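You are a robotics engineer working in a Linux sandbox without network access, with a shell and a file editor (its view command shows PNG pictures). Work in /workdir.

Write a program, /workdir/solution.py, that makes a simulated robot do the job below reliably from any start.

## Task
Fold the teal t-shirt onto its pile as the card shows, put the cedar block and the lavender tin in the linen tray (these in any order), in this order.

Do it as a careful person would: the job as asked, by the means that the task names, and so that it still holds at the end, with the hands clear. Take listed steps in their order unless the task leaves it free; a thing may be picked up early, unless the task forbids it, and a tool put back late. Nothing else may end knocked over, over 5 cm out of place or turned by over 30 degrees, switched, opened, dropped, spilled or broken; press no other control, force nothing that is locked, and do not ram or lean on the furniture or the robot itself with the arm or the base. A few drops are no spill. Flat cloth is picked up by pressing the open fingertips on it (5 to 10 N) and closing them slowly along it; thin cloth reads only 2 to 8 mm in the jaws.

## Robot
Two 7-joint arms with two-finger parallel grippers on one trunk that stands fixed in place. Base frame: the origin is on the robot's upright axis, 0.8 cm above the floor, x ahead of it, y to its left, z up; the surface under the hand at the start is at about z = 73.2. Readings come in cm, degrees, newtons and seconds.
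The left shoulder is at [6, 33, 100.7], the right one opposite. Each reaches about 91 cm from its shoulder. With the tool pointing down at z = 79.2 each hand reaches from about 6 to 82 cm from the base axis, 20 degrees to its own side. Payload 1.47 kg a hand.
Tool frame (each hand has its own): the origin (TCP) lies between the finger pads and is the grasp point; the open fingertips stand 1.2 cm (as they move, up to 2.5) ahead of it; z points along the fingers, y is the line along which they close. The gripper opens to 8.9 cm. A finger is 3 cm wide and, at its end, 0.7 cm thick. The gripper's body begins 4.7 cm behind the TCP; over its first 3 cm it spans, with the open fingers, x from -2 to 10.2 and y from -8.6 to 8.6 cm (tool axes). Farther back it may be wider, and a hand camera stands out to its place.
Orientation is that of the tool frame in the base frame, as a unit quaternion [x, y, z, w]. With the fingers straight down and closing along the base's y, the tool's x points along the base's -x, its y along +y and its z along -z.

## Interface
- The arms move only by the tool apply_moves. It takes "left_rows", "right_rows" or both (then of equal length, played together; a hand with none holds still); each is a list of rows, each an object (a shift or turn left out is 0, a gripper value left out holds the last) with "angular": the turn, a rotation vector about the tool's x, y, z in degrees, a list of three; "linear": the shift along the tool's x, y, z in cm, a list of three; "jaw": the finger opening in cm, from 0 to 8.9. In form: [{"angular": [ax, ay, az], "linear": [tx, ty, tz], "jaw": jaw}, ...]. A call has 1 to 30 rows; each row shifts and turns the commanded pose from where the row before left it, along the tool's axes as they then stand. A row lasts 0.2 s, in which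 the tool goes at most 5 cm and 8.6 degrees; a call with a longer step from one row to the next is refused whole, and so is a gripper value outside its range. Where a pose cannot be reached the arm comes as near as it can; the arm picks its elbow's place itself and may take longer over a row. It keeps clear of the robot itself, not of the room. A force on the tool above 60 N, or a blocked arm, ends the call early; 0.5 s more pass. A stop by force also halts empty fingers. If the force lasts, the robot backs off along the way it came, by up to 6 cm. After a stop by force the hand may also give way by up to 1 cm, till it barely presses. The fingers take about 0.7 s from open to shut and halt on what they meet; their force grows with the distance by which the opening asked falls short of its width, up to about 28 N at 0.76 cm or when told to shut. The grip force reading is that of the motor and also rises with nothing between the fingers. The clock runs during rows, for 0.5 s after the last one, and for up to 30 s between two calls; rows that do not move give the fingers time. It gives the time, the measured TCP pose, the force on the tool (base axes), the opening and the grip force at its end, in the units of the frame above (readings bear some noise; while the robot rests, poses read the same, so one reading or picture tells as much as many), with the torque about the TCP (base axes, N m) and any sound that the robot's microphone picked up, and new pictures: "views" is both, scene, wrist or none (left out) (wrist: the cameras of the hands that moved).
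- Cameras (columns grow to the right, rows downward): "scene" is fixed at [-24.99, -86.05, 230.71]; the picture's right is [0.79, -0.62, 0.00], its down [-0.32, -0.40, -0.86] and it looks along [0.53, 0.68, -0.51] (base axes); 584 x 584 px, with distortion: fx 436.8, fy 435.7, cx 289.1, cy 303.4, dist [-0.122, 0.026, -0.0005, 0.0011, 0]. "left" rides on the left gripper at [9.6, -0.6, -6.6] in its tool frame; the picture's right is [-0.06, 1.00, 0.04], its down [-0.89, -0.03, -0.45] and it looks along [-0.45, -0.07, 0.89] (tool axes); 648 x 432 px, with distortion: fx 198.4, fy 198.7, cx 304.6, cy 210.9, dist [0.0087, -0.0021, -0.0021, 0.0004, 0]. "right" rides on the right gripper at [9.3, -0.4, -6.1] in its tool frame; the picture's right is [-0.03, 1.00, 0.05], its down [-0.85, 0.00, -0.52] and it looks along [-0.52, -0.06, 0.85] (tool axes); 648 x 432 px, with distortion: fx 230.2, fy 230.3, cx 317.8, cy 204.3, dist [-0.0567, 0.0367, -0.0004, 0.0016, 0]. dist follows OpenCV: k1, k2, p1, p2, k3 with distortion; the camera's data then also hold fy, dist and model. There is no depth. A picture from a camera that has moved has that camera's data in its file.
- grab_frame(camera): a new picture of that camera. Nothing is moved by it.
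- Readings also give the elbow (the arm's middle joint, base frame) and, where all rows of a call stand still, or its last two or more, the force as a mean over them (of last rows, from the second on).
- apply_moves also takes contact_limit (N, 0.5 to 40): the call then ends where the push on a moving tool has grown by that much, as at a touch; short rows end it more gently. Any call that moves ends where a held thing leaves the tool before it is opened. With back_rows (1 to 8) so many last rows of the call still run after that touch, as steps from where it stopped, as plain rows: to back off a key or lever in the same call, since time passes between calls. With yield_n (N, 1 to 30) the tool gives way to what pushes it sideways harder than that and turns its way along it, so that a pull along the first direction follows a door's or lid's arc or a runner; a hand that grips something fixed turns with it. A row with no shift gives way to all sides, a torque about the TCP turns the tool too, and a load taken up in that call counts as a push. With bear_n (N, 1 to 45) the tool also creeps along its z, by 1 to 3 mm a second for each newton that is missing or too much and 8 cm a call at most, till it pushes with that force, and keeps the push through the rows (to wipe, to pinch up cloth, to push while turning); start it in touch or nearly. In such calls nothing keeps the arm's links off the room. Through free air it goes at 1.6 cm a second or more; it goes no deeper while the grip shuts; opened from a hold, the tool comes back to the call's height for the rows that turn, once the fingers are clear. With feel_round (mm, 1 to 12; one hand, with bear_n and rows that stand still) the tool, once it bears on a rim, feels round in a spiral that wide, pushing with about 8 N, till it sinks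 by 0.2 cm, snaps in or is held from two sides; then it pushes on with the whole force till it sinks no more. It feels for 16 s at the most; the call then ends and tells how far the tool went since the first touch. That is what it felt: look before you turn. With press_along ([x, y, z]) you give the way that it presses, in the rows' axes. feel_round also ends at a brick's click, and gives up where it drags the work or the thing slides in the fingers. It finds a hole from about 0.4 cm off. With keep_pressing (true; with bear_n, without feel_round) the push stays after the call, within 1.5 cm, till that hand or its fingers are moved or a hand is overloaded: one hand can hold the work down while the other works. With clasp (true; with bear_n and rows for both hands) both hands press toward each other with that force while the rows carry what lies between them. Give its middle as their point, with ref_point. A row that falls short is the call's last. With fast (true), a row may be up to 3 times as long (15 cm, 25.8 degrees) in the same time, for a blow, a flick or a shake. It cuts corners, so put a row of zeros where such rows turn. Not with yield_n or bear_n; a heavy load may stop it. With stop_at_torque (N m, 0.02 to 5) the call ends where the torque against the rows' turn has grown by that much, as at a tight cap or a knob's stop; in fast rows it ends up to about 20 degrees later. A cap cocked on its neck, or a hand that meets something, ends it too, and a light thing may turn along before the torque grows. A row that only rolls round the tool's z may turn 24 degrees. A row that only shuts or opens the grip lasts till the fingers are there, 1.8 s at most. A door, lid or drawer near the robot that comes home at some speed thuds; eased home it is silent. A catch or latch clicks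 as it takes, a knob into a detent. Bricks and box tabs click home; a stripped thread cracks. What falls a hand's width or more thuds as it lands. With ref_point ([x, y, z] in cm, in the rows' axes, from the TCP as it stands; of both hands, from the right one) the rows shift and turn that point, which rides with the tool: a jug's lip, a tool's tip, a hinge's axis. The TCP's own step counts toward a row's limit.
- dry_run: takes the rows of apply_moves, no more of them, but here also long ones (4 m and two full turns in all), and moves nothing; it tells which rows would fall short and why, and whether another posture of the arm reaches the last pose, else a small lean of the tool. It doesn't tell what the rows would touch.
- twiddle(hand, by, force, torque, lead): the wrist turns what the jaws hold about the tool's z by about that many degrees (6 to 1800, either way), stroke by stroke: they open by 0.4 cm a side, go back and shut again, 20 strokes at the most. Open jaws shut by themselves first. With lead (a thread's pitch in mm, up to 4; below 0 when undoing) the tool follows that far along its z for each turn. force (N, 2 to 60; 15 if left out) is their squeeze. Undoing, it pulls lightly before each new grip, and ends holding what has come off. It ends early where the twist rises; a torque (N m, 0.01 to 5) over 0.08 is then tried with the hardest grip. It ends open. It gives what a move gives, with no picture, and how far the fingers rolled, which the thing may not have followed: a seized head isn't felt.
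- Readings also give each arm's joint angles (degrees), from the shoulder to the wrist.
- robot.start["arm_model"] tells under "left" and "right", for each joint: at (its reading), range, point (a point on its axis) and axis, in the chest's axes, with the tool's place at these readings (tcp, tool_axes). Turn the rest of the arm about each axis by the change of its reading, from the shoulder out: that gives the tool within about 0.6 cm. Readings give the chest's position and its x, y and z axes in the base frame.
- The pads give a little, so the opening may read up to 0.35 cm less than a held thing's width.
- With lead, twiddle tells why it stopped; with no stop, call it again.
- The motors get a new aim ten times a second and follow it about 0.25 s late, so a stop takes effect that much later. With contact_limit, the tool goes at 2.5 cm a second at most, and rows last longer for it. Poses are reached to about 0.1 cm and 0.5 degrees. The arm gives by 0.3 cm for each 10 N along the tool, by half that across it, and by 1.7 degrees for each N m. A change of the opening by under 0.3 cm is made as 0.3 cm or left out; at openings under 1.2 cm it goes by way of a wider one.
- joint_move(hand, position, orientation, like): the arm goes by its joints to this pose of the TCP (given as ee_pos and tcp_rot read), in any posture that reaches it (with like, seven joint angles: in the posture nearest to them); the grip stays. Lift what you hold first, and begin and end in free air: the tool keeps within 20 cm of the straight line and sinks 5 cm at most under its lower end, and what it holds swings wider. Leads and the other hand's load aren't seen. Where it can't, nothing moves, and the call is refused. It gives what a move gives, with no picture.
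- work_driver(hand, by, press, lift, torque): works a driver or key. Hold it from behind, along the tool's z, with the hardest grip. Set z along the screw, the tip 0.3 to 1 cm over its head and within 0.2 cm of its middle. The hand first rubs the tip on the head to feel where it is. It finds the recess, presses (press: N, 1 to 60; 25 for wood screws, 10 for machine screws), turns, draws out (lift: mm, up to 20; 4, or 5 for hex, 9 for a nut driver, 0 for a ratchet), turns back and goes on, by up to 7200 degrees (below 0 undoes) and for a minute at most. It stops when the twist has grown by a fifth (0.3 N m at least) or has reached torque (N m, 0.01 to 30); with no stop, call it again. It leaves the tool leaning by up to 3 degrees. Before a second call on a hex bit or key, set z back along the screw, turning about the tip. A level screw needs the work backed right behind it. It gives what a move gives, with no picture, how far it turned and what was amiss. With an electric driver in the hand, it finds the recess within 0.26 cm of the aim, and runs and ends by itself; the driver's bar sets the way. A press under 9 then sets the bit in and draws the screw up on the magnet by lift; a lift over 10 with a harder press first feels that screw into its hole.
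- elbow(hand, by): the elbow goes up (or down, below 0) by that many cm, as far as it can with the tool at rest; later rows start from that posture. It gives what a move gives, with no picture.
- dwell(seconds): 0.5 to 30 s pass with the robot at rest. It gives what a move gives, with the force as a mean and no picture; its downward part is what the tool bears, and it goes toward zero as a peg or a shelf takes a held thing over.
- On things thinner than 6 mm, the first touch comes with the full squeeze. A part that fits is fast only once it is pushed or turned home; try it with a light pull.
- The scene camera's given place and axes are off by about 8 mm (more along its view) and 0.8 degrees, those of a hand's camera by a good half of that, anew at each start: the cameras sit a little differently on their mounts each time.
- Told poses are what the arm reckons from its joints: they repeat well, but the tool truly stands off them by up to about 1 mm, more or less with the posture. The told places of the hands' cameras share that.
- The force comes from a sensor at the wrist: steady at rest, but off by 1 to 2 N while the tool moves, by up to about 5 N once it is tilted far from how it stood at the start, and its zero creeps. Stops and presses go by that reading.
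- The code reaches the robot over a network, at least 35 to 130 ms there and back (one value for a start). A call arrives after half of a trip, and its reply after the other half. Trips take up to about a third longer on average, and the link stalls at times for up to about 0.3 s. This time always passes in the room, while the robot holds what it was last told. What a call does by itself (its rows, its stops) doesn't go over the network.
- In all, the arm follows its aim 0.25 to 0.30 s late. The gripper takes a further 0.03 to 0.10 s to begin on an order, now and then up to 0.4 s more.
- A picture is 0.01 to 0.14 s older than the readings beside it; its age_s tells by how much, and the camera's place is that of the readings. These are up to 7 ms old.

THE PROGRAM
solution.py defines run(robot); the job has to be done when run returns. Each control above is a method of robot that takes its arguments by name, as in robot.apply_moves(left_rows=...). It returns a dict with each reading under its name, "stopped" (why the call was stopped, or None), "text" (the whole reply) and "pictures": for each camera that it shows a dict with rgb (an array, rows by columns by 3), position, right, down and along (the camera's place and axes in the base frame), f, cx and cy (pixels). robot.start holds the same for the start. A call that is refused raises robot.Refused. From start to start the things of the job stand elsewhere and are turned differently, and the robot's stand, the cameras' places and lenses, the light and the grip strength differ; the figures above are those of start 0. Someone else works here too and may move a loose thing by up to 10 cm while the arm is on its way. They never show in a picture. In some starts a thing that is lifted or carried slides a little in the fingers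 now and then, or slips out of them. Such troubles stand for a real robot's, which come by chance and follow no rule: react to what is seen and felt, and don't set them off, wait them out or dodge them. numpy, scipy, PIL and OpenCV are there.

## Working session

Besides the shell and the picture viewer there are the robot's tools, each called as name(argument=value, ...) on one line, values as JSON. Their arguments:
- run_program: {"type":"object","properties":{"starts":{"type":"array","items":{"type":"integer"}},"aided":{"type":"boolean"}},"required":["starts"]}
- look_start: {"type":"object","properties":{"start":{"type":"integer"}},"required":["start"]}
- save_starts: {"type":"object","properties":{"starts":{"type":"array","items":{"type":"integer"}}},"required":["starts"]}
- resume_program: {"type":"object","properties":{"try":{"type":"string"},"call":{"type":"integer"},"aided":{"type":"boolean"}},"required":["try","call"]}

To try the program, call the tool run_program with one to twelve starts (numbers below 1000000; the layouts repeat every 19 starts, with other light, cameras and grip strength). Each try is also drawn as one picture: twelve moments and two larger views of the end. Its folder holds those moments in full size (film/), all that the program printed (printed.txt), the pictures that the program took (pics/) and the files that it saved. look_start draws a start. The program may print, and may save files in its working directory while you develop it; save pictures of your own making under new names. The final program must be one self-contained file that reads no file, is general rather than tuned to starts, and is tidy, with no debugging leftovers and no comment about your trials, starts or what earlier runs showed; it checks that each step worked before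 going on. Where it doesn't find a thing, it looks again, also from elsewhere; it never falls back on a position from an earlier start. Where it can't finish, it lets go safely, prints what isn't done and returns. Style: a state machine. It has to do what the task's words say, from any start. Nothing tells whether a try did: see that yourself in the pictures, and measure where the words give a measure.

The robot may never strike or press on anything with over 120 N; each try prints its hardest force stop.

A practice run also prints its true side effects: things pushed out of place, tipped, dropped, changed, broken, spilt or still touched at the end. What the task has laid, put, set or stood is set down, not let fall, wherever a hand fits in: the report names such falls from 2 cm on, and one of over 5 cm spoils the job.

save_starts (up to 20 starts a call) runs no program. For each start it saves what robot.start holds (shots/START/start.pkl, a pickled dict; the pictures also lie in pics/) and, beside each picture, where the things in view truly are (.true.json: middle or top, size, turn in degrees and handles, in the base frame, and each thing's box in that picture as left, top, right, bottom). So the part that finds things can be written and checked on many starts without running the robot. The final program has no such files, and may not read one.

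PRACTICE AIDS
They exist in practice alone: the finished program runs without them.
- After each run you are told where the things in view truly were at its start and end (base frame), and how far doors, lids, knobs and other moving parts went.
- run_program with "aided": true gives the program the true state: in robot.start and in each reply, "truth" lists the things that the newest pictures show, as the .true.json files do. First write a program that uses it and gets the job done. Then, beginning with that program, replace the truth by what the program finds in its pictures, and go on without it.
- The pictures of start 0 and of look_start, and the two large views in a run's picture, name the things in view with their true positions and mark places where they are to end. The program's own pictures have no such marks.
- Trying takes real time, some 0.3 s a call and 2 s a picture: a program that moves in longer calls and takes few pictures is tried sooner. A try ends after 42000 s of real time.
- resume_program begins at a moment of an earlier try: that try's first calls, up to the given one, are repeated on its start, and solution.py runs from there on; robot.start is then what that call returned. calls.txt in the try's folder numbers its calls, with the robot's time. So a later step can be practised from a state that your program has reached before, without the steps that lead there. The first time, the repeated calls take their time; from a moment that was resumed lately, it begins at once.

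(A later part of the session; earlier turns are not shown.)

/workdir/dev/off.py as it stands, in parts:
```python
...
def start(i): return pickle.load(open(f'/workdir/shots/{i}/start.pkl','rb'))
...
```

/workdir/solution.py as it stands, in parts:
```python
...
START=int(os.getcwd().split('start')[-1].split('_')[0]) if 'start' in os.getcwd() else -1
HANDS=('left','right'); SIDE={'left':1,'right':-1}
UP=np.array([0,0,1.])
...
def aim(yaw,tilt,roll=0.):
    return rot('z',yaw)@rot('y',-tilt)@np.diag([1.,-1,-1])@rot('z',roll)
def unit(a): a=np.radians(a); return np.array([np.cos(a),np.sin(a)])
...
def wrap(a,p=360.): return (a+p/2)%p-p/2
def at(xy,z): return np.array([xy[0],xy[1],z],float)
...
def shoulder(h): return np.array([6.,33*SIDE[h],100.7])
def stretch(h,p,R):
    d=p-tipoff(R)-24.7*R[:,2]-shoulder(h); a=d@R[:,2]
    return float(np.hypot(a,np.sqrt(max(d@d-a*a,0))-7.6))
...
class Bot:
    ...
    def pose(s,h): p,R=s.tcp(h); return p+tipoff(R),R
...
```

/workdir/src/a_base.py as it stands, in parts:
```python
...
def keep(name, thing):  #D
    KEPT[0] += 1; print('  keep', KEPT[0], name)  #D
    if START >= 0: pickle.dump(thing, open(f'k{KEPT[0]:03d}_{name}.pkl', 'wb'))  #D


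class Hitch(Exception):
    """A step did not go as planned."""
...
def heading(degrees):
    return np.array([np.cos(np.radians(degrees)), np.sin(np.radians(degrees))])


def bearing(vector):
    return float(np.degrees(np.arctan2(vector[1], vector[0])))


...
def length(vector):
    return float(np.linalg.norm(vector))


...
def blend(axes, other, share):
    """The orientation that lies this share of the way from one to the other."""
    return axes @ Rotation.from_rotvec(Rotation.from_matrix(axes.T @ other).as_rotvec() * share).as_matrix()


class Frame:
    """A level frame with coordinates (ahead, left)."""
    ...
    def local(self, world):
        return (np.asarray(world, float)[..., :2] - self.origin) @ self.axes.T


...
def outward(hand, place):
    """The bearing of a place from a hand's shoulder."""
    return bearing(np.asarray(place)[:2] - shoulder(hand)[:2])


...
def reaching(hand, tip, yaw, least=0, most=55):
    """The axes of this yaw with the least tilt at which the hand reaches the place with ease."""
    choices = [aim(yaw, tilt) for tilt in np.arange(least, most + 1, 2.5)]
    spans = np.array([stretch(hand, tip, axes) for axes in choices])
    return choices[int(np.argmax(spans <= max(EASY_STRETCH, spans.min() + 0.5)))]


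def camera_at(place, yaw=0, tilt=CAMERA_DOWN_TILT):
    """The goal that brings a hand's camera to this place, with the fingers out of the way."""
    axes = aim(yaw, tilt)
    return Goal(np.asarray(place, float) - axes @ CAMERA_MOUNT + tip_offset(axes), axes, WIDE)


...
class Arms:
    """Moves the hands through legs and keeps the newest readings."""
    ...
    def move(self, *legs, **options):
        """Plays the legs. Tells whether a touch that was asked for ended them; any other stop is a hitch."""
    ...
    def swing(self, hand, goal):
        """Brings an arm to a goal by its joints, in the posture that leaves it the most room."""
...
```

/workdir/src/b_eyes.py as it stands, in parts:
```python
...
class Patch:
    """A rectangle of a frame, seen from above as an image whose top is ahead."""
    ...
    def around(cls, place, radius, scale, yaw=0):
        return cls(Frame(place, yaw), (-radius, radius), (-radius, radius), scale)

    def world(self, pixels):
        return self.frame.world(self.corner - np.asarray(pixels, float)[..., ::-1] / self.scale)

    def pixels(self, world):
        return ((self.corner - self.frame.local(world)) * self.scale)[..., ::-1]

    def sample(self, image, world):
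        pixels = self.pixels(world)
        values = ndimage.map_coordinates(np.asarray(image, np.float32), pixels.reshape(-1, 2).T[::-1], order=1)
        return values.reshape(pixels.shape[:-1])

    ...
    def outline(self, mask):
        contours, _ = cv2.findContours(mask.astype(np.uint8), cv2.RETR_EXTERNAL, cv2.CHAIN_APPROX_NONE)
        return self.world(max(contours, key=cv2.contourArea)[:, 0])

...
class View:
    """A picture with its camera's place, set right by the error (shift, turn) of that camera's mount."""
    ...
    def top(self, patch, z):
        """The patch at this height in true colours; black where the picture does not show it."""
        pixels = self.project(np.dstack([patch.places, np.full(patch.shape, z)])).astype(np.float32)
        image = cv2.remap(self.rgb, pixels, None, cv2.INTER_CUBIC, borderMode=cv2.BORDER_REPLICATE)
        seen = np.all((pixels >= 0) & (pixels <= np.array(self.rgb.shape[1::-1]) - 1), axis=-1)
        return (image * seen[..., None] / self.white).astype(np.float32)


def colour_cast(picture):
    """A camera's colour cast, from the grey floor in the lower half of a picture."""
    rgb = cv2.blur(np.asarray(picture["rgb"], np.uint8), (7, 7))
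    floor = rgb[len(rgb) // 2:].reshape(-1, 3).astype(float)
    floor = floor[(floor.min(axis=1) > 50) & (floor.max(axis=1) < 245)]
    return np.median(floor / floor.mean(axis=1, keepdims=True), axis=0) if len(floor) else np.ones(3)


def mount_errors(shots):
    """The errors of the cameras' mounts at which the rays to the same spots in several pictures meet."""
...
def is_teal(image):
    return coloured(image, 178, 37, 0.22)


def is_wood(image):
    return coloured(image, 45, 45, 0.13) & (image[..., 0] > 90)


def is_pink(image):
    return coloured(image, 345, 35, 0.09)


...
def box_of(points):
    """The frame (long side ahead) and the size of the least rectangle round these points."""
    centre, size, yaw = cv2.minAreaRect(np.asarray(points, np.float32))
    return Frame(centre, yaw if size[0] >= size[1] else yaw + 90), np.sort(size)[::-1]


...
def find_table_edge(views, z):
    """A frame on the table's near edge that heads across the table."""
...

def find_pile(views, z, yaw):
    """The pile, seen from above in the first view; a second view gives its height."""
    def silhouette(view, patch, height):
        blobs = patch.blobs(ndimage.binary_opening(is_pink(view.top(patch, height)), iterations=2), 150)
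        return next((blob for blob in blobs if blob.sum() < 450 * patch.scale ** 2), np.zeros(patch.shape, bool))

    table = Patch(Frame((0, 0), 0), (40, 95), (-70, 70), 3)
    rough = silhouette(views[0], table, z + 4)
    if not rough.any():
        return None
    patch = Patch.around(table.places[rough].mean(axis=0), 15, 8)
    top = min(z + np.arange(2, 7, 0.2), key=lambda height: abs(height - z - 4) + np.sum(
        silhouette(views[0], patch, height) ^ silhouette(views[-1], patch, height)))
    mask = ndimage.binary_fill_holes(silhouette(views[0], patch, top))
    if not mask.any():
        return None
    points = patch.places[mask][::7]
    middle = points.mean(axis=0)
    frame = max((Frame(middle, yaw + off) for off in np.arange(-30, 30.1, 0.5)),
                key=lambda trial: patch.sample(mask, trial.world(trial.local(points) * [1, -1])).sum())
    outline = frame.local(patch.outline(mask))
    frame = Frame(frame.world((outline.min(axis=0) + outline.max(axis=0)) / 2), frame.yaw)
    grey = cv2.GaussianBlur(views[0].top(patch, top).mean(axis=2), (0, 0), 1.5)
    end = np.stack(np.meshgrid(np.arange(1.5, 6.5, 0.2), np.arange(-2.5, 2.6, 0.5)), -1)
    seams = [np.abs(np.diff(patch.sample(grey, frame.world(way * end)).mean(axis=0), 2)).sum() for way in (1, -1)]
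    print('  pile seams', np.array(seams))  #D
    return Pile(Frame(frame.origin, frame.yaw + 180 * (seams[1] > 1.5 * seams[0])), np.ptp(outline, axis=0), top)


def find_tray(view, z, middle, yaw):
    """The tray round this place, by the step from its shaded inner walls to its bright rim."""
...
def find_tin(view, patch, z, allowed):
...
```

View /workdir/view/a.png

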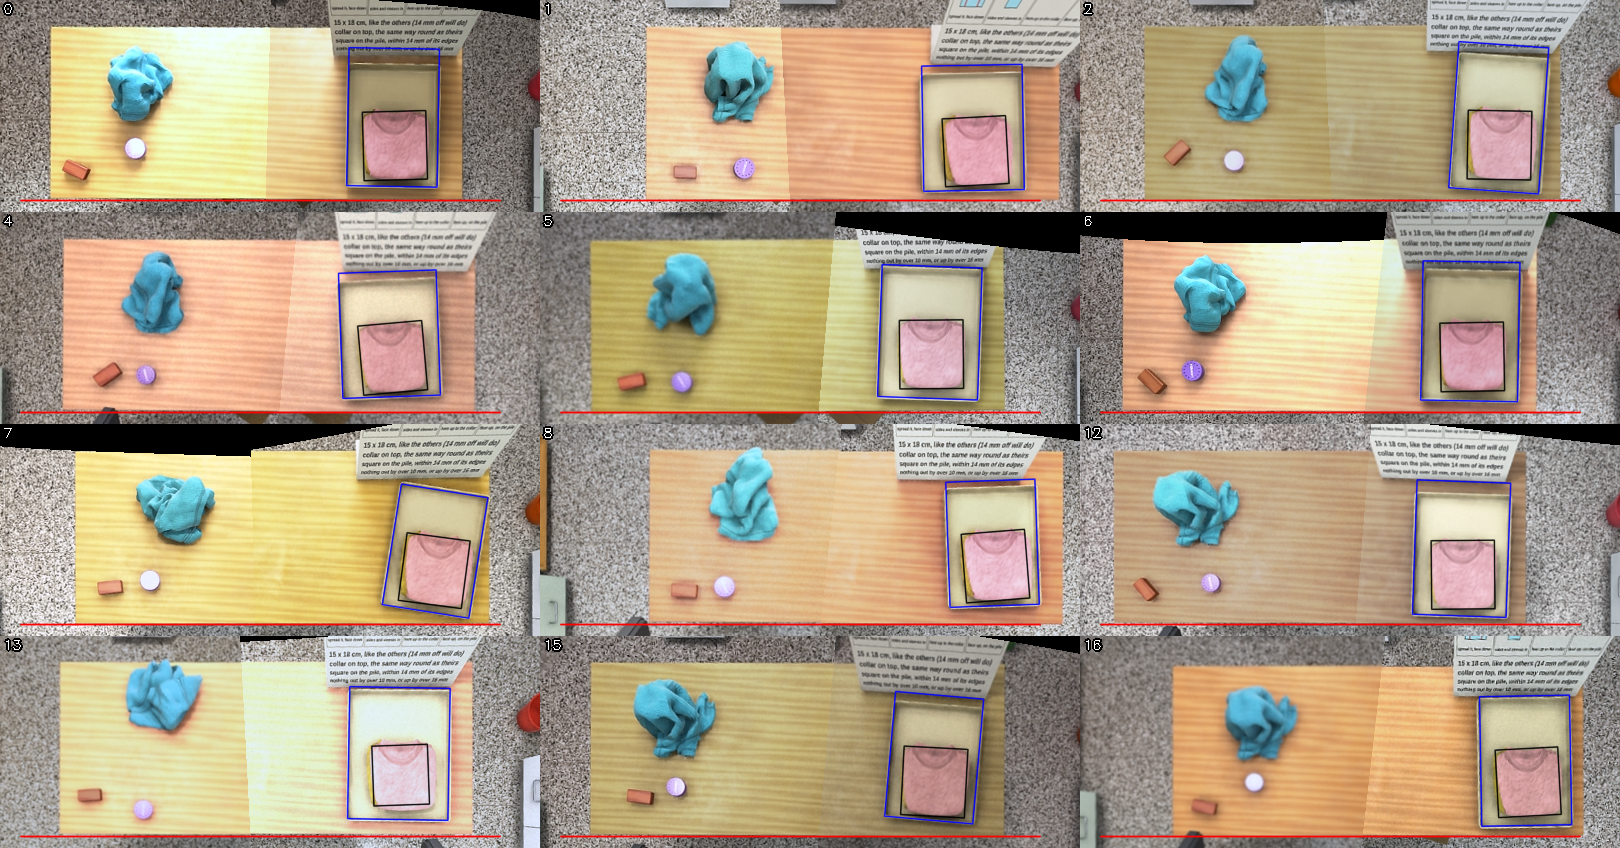

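```bash
cd /workdir/src
python3 - <<'E'
s=open('b_eyes.py').read()
a=s.index('def find_pile'); b=s.index("    points = patch.places[mask][::7]")
s=s[:a]+'''def find_pile(view, patch, top, yaw):
    """The pile whose top is at this height; its collar is at the end that shows seams."""
    image = view.top(patch, top - 0.7)
    blobs = patch.blobs(ndimage.binary_opening(is_pink(image), iterations=2), 150)
    blobs = [blob for blob in blobs if box_of(patch.outline(blob))[1][0] < 24]
    if not blobs:
        return None
    mask = ndimage.binary_fill_holes(blobs[0])
'''+s[b:]
s=s.replace("cv2.GaussianBlur(views[0].top(patch, top).mean(axis=2), (0, 0), 1.5)","cv2.GaussianBlur(image.mean(axis=2), (0, 0), 1.5)").replace("    print('  pile seams', np.array(seams))  #D\n","")
open('b_eyes.py','w').write(s)
E
cat > c_shirt.py <<'E'
# ---------------------------------------------------------------- the shirt

# The shirt's outline as (from the hem toward the collar, from its middle line).
HALF_OUTLINE = np.array([(0, 13.3), (20.5, 13.3), (19, 17), (26, 21.2), (27, 20.5), (32.1, 10.8), (34.1, 6),
                         (35.3, 4.6), (34.4, 1.8)])
OUTLINE = np.vstack([HALF_OUTLINE, HALF_OUTLINE[::-1] * [1, -1]])
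PATTERN = Patch(Frame((0, 0), 0), (-12, 48), (-34, 34), 4)
PATTERN_MASK = cv2.fillPoly(np.zeros(PATTERN.shape, np.uint8), [PATTERN.pixels(OUTLINE).round().astype(int)], 1) > 0
PATTERN_DEPTH = PATTERN.depth(PATTERN_MASK) - 0.125
PATTERN_RIM = PATTERN.outline(PATTERN_MASK)[::4]
SHIRT_AREA = cv2.contourArea(OUTLINE.astype(np.float32))


class Cloth:
    """The teal cloth as seen from above: what some view shows as teal and none as bare table."""

    def __init__(self, views, patch, z):
        tops = [view.top(patch, z) for view in views]
        mask = np.any([is_teal(top) for top in tops], axis=0) & ~np.any([is_wood(top) for top in tops], axis=0)
        blobs = patch.blobs(mask, 25)
        if not blobs:
            raise Hitch("the shirt is not in view")
        self.views, self.patch, self.z = views, patch, z
        self.mask = ndimage.binary_fill_holes(blobs[0])
        self.points = patch.places[self.mask]
        self.middle = self.points.mean(axis=0)
        self.area = len(self.points) / patch.scale ** 2
        self.rim = patch.outline(self.mask)
        self._depth = patch.depth(self.mask)

    def depth(self, places):
        return self.patch.sample(self._depth + 20, places) - 20

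    def corner(self, near, out, radius=3.5):
        """Of the cloth near a place, the point that lies farthest in this direction."""
        distance = np.linalg.norm(self.points - near, axis=1)
        close = self.points[distance < max(radius, distance.min() + 2)]
        return close[close @ out > (close @ out).max() - 0.25].mean(axis=0)

    def way_out(self, place, radius=5):
        """The direction in which the cloth points at this place of its rim."""
        return unit(place - self.points[np.linalg.norm(self.points - place, axis=1) < radius].mean(axis=0))

    def edge(self, inside, out):
        """Where the cloth ends on the way from a place inside it in this direction."""
        line = inside + np.arange(0, 45, 0.05)[:, None] * out
        return line[np.argmax(self.depth(line) < 0)]


def fit_flat(cloth):
    """The frame of the spread shirt that fits the cloth best, and the gaps between the two outlines."""
    middle = PATTERN.places[PATTERN_MASK].mean(axis=0)

    def gaps(pose):
        frame = Frame(pose[:2], pose[2])
        return np.concatenate([cloth.depth(frame.world(PATTERN_RIM)),
                               -PATTERN.sample(PATTERN_DEPTH, frame.local(cloth.rim[::5]))])

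    guesses = [(*(cloth.middle - Frame((0, 0), yaw).world(middle)), yaw) for yaw in range(0, 360, 15)]
    fit = least_squares(gaps, min(guesses, key=lambda pose: np.abs(gaps(pose)).mean()), loss="cauchy", f_scale=0.7,
                        diff_step=None, jac=lambda pose: np.column_stack(
                            [(gaps(pose + step) - gaps(pose - step)) / 0.4 for step in 0.2 * np.eye(3)]))
    return Frame(fit.x[:2], fit.x[2]), fit.fun


E
cat > d_job.py <<'E'
# ---------------------------------------------------------------- the job

Grip = namedtuple("Grip", "place axes out")   # out: the way to the cloth's edge, where the moving finger starts
BITE = 2.7


def grip_axes(hand, tip, closing, least=0):
    """Axes within reach at which the fingers close along this bearing, or as nearly as can be."""
    easy = outward(hand, tip) - 10 * SIDE[hand]
    off = wrap(closing + 90 - easy, 180)
    for share in np.linspace(1, 0, 11):
        axes = reaching(hand, tip, easy + off * share, least)
        if stretch(hand, tip, axes) < FULL_STRETCH - 1:
            break
    return axes


def finger_toward(axes, way):
    """The level direction of the finger that lies this way; zero if neither does."""
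    share = axes[:2, 1] @ unit(way)
    return axes[:2, 1] * np.sign(share) * (abs(share) > 0.4)


class Job:
    def __init__(self, robot):
        self.robot, self.arms = robot, Arms(robot)
        self.errors = dict.fromkeys(HANDS, np.zeros(6))
        self.casts = dict.fromkeys(HANDS, np.ones(3))
        self.z = ROUGH_TABLE_Z
        self.work = self.table = self.pile = self.tray = None

    # ------------------------------------------------------------ looking

    def spot(self, ahead, left, height):
        """A place over the free part of the table, measured from the middle of its near edge."""
        return at(self.work.world([ahead, left]), self.z + height)

    def view(self, hand):
        return View(self.robot.grab_frame(camera=hand)["pictures"][hand], self.errors[hand], self.casts[hand])

    def look(self, goals, hands=None):
        self.arms.move(Leg(goals), Leg({}))
        return [self.view(hand) for hand in hands or goals]

    def parked(self, hand):
        return camera_at([52, self.work.origin[1] / 2 + 40 * SIDE[hand], self.z + 36])

    def look_at_cloth(self):
        views = self.look({hand: camera_at(self.spot(10, 15 * SIDE[hand], 43), -8 * SIDE[hand], 27) for hand in HANDS})
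        keep('cloth', (views, self.work, self.z, self.arms.reply.get('truth')))  #D
        return Cloth(views, self.table, self.z + 0.3)

    def touch(self, hand, place, z):
        """The height of the surface at this place, which is at about z."""
        axes = reaching(hand, at(place, z), outward(hand, place) / 2)
        self.arms.move(Leg({hand: Goal(at(place, z + 12), axes, 2.0)}), Leg({hand: Goal(at(place, z + 2.5))}))
        if not self.arms.move(Leg({hand: Goal(at(place, z - 3))}, step=0.25), contact_limit=3):
            raise Hitch("no surface was felt")
        self.arms.move(Leg({hand: Goal()}, rows=5), bear_n=2, press_along=(axes.T @ -UP).tolist())
        height = self.arms.tip(hand)[2]
        self.arms.move(Leg({hand: Goal(at(place, z + 12))}))
        return height

    # ------------------------------------------------------------ handling cloth

    def pinch(self, grips, opening=4.0, z=None, thick=0.6, force=6):
        """Presses the open fingertips on the cloth and shuts them; tells which hands then hold cloth."""
        z = self.z if z is None else z
        starts = {hand: at(grip.place + finger_toward(grip.axes, grip.out) * (opening - 0.4) / 2, z + thick)
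                  for hand, grip in grips.items()}
        self.arms.move(Leg({hand: Goal(starts[hand] + 6 * UP, grips[hand].axes, opening) for hand in grips}),
                       Leg({hand: Goal(starts[hand]) for hand in grips}, rows=3))
        down = unit(sum(grip.axes.T @ -UP for grip in grips.values()))
        shut = {hand: Goal(at(grip.place, self.arms.tip(hand)[2]) + 0.01, None, 0.0) for hand, grip in grips.items()}
        self.arms.move(Leg({}, rows=2), Leg(shut, rows=5, ramp=True), bear_n=force, press_along=down.tolist())
        return all(self.holds(hand) for hand in grips)

    def holds(self, hand):
        return self.arms.gap(hand) > 0.06

    def let_go(self, ways, opening=3.0, sweep=2.0):
        """Opens the fingers toward the cloth's edge, strokes the pinched bit out that way and lifts."""
        opened, swept, lifted = {}, {}, {}
        for hand, way in ways.items():
            tip = self.arms.tip(hand) + at(finger_toward(self.arms.axes(hand), way), 0) * (opening - 0.4) / 2
            opened[hand] = Goal(tip + 0.05 * UP, None, opening)
            swept[hand] = Goal(tip + at(unit(way) * sweep, 0.3))
            lifted[hand] = Goal(tip + at(unit(way) * sweep * 1.25, 6))
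        self.arms.move(Leg(opened, rows=3, ramp=True), Leg(swept, rows=2), Leg(lifted))

    def carried(self, hand, tip, least=30):
        return Goal(tip, reaching(hand, tip, outward(hand, tip) - 10 * SIDE[hand], least, 80))

    def both(self, ahead, height, span, left=0.0):
        return {hand: self.carried(hand, self.spot(ahead, left + SIDE[hand] * span / 2, height)) for hand in HANDS}

    def tip_grip(self, hand, cloth, tip, bite=BITE, least=0):
        out = cloth.way_out(tip)
        place = tip - bite * out
        return Grip(place, grip_axes(hand, at(place, self.z), bearing(out), least), out)

    def fold_over(self, grips, ends, rest, high=0.85):
        """Carries the pinched cloth over in an arc to the end grips and lets it go there."""
        count = max(8, int(max(length(ends[hand].place - grips[hand].place) for hand in grips) / 2.5))
        legs = []
        for angle in np.linspace(0, np.pi, count + 1)[1:]:
            share, goals = (1 - np.cos(angle)) / 2, {}
            for hand, grip in grips.items():
                way = ends[hand].place - grip.place
                height = 0.5 + (rest - 0.5) * share + high * length(way) / 2 * np.sin(angle)
                goals[hand] = Goal(at(grip.place + way * share, self.z + height), blend(grip.axes, ends[hand].axes, share))
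            legs.append(Leg(goals))
        self.arms.move(*legs)
        held = all(self.holds(hand) for hand in grips)
        self.let_go({hand: end.out for hand, end in ends.items()})
        return held

    # ------------------------------------------------------------ states

    def survey(self):
        """Calibrates the cameras and finds the table, the pile, the tray and the free room."""
        shots = []
        for index, (x, y, height, yaw, tilt) in enumerate(((58, 25, 34, -65, 35), (62, 30, 34, 45, 5),
                                                           (45, 22, 36, 0, 62), (54, 22, 48, 0, 34))):
            goals = {hand: camera_at([x, y * SIDE[hand], self.z + height], yaw * SIDE[hand], tilt) for hand in HANDS}
            if index == 0:
                for hand in HANDS:
                    self.arms.swing(hand, camera_at([54, 25 * SIDE[hand], self.z + 42]))
            self.arms.move(Leg(goals), Leg({}, rows=2), views="wrist")
            shots += [(hand, self.arms.reply["pictures"][hand]) for hand in HANDS]
        self.errors = mount_errors(shots)
        self.casts = {hand: colour_cast(picture) for hand, picture in shots[-2:]}
        views = [View(picture, self.errors[hand], self.casts[hand]) for hand, picture in shots[::-1]]
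        print('errors', {h: e.round(2).tolist() for h, e in self.errors.items()})  #D
        keep('survey', (shots, views, self.robot.start.get('truth', []) + self.arms.reply.get('truth', [])))  #D
        edge = find_table_edge(views[:2], self.z)
        table = Patch(edge, (0, 42), (-70, 65), 4)
        bare = table.depth(np.all([is_wood(view.top(table, self.z)) for view in views[:2]], axis=0))
        room = np.minimum(bare, 6) - 0.05 * np.linalg.norm(edge.local(table.places) - [12, 0], axis=-1)
        place = table.places[np.unravel_index(np.argmax(room), table.shape)]
        hand = "left" if place[1] > 0 else "right"
        self.arms.move(Leg({OTHER[hand]: camera_at([52, -40 * SIDE[hand], self.z + 36])}))
        self.z = self.touch(hand, place, self.z)
        edge = find_table_edge(views[:2], self.z)
        pile = find_pile(views[0], table, self.z + 4.4, edge.yaw)
        above, = self.look({"right": camera_at(at(pile.frame.origin + edge.ahead, self.z + 32), edge.yaw),
                            "left": camera_at([52, 40, self.z + 36])}, ["right"])
        self.pile = find_pile(above, Patch.around(pile.frame.origin, 15, 8), self.z + 4.4, edge.yaw)
        self.tray = find_tray(above, self.z, self.pile.frame.origin, edge.yaw)
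        keep('pile', (above, self.z, edge))  #D
        right = edge.local(self.tray.frame.origin)[1] + self.tray.size[1] / 2 + 1
        allowed = edge.local(table.places)[..., 1] > right
        tin = next(filter(None, (find_tin(view, table, self.z, allowed) for view in views)), None)
        left = edge.local(tin.frame.origin)[1] - 3 if tin else right + 50
        self.work = Frame(edge.world([0, right + np.clip((left - right) / 2, 23, 27)]), edge.yaw)
        self.table = Patch(self.work, (-5, 48), (-52, 60), 5)
        print('z', round(self.z, 2), 'work', self.work.origin, self.work.yaw, 'free', round(left - right, 1), 'pile', self.pile.frame.origin, self.pile.frame.yaw, self.pile.size)  #D
        return self.inspect

    def inspect(self):
        self.cloth = self.look_at_cloth()
        return self.untangle

    def untangle(self):
        """Hangs the shirt from its lowest tip by turns, till two far tips are in the hands, and lays it out."""
        cloth = self.cloth
        holder = "left" if self.work.local(cloth.middle)[1] > 0 else "right"
        rim = cloth.rim[::4]
        ring = 3 * np.array([heading(angle) for angle in range(0, 360, 15)])
        pointed = (cloth.depth(rim[:, None] + ring) < 0).mean(axis=1)
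        far = np.maximum(np.linalg.norm(rim - shoulder(holder)[:2], axis=1) - 70, 0)
        inside = np.array([cloth.depth(tip - BITE * cloth.way_out(tip)) for tip in rim])
        tip = rim[np.argmax(pointed - 0.03 * far - (inside < 0.8))]
        grip = self.tip_grip(holder, cloth, tip, least=20)
        self.arms.move(Leg({OTHER[holder]: self.parked(OTHER[holder]),
                            holder: Goal(at(grip.place, self.z + 14), grip.axes, 5.0)}))
        if not self.pinch({holder: grip}, opening=5.0, thick=1.2):
            raise Hitch("the pinch took no cloth")
        for round_ in range(4):
            free, side = OTHER[holder], SIDE[holder]
            lift = self.carried(holder, (self.arms.tip(holder) + self.spot(18, 20 * side, 80)) / 2)
            self.arms.move(Leg({holder: Goal(self.arms.tip(holder) + 9 * UP * (round_ == 0))}),
                           Leg({holder: lift, free: self.parked(free)}) if round_ == 0 else Leg({}),
                           Leg({holder: self.carried(holder, self.spot(17, -13 * side, 46)), free: self.parked(free)}),
                           views="scene",  #D
                           )
            self.arms.move(Leg({holder: self.carried(holder, self.spot(19, 18 * side, 16))}),
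                           Leg({holder: self.carried(holder, self.spot(21, 32 * side, 15))}, step=3.5))
            views = self.look({free: camera_at(self.spot(11, -6 * side, 34), 15 * side)})
            keep('trail', (views, self.work, self.z, self.arms.reply.get('truth')))  #D
            cloth = Cloth(views, self.table, self.z + 0.5)
            rim = cloth.rim[side * self.work.local(cloth.rim)[:, 1] < 26]
            tip = rim[np.argmax(np.linalg.norm(rim - self.spot(21, 45 * side, 0)[:2], axis=1))]
            print('trail', self.work.local(tip), length(tip - self.arms.tip(holder)[:2]))  #D
            if not self.pinch({free: self.tip_grip(free, cloth, tip)}, thick=0.8):
                self.let_go({free: np.zeros(2)})
                continue
            self.arms.move(Leg({free: Goal(self.arms.tip(free) + 4 * UP)}), Leg(self.both(14, 32, 26)))
            if round_ > 0:
                self.arms.move(Leg(self.both(14, 32, 30)))
                self.arms.move(Leg(self.both(14, 32, 44)), contact_limit=3.5,
                               views="scene",  #D
                               )
                span = length(self.arms.tip("left") - self.arms.tip("right"))
                print('span', span)  #D
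                if span > 36:
                    break
            self.arms.move(Leg({holder: Goal(self.arms.tip(holder) + 0.1 * UP, None, 5.0)}, rows=3))
            holder = free
        else:
            raise Hitch("no two far tips were found")
        span -= 2.5
        self.arms.move(Leg(self.both(5, 32, span)), Leg(self.both(5, 25, span), rows=2),
                       Leg(self.both(33, 1.2, span), step=3.5))
        self.let_go({hand: SIDE[hand] * self.work.left for hand in HANDS})
        return self.inspect


E
cat > z_dev.py <<'E'
def mirror(point, a, b):
    d = unit(b - a); return 2 * (a + d * ((point - a) @ d)) - point
def close_look(j, place, name, h=30):
    hand = 'right'
    v = j.look({hand: camera_at(at(place - [6, 0], j.z + h)), OTHER[hand]: j.parked(OTHER[hand])}, [hand])
    keep(name, (v, j.work, j.z, j.arms.reply.get('truth')))
    return v
def side_fold(j, F, s, cloth, rest):
    out = s * F.left
    a, b = F.world([0, 6.9 * s]), F.world([33.4, 8.0 * s])
    cuff = cloth.corner(F.world([26, 21 * s]), out)
    hem = cloth.corner(F.world([0, 13.3 * s]), unit(out - F.ahead))
    places = sorted([cuff - BITE * out - 0.9 * F.ahead, hem - BITE * out + 1.6 * F.ahead], key=lambda p: p[0])
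    far = 'left' if out[1] > 0 else 'right'; near = OTHER[far]
    c = bearing(out); grips = {}; ends = {}
    for hand, p, skew, least in ((far, places[1], 0, 0), (near, places[0], -28 * SIDE[near], 35)):
        q = mirror(p, a, b) + 0.5 * out
        grips[hand] = Grip(p, grip_axes(hand, at(p, j.z), c + skew, least), out)
        ends[hand] = Grip(q, grip_axes(hand, at(q, j.z), c + (skew or -12 * SIDE[hand]), least), -out)
    j.pinch(grips); j.fold_over(grips, ends, rest)
def hem_fold(j, F, cloth, mode):
    hem = F.local(cloth.edge(F.world([10, 0]), -F.ahead))[0]
    grips = {}; ends = {}
    if mode == 'two':
        for hand in HANDS:
            s = np.sign(F.left[1]) * SIDE[hand]; out = s * F.left
            p = cloth.edge(F.world([hem + 1.8, 0]), out) - 2.4 * out
            q = p + F.ahead * (33 - hem - 3.6)
            grips[hand] = Grip(p, grip_axes(hand, at(p, j.z), bearing(out) - 28 * SIDE[hand], 40), out)
            ends[hand] = Grip(q, grip_axes(hand, at(q, j.z), bearing(out) - 28 * SIDE[hand], 40), F.ahead)
    else:
        p = F.world([hem + 2, 0]); q = F.world([31, 0]); hand = 'right'
        grips[hand] = Grip(p, grip_axes(hand, at(p, j.z), F.yaw + 90), -F.ahead)
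        ends[hand] = Grip(q, grip_axes(hand, at(q, j.z), F.yaw + 90), F.ahead)
    j.pinch(grips, thick=1., opening=4 if mode == 'two' else 5.5); j.fold_over(grips, ends, 2.2)
def transfer(j, F, cloth):
    hand = 'right'
    crease = cloth.edge(F.world([26, F.local(cloth.middle)[1]]), -F.ahead)
    L = (F.local(cloth.rim)[:, 0].max() - F.local(crease)[0]); print('packet', L, np.ptp(F.local(cloth.rim), axis=0))
    p = crease + 3 * F.ahead
    y0 = wrap(F.yaw, 180) - 90
    if abs(wrap(F.yaw)) > 90: y0 += 180
    j.pinch({hand: Grip(p, reaching(hand, at(p, j.z), y0), -F.ahead)}, opening=5, thick=1.5)
    P = j.pile.frame; y1 = P.yaw + 90; top = j.pile.top
    mid = at((p + P.origin) / 2 * [0, 1] + [60, 0], j.z + 26)
    j.arms.move(Leg({hand: Goal(at(p + 3 * F.ahead, j.z + 10))}, step=3), Leg({hand: Goal(at(p + 3 * F.ahead, j.z + 20))}, step=3), views='both')
    j.arms.move(Leg({hand: Goal(mid, aim((y0 + y1) / 2, 0))}), Leg({hand: Goal(at(P.world([8.5, 0]), top + L), aim(y1, 0))}), views='both')
    R = L - 3
    j.arms.move(*[Leg({hand: Goal(at(P.world([8.9 - R * np.sin(a), 0]), top + 1 + (R - 1) * np.cos(a)))}) for a in np.radians(np.arange(10, 91, 10))], views='both')
    j.let_go({hand: -P.ahead}, opening=4.5)
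    close_look(j, P.origin + [4, 0], 'final'); print([o for o in j.robot.grab_frame(camera='scene').get('truth', []) if 'shirt' in o['name']])
def run(robot):
    j = Job(robot)
    try:
        j.survey(); j.inspect()
        if START % 19 != 11:
            j.untangle(); j.inspect()
        else:
            F, g = fit_flat(j.cloth); print('flat', F.origin, F.yaw, np.abs(g).mean(), np.abs(g).max())
            side_fold(j, F, -1, j.cloth, 1.0); side_fold(j, F, 1, j.look_at_cloth(), 1.3)
            hem_fold(j, F, j.look_at_cloth(), 'two' if START in (11, 49) else 'one')
            c = j.look_at_cloth(); j.arms.move(Leg({'left': j.parked('left')})); transfer(j, F, c)
    except Hitch as e:
        print('HITCH', e)
    print(' ' * 2500)
E
cat > ../dev/build.sh <<'E'
cd /workdir/src; cat [a-z]_*.py > ../solution.py; python3 -m py_compile ../solution.py
E
sh ../dev/build.sh
```

```text
(no output)
```

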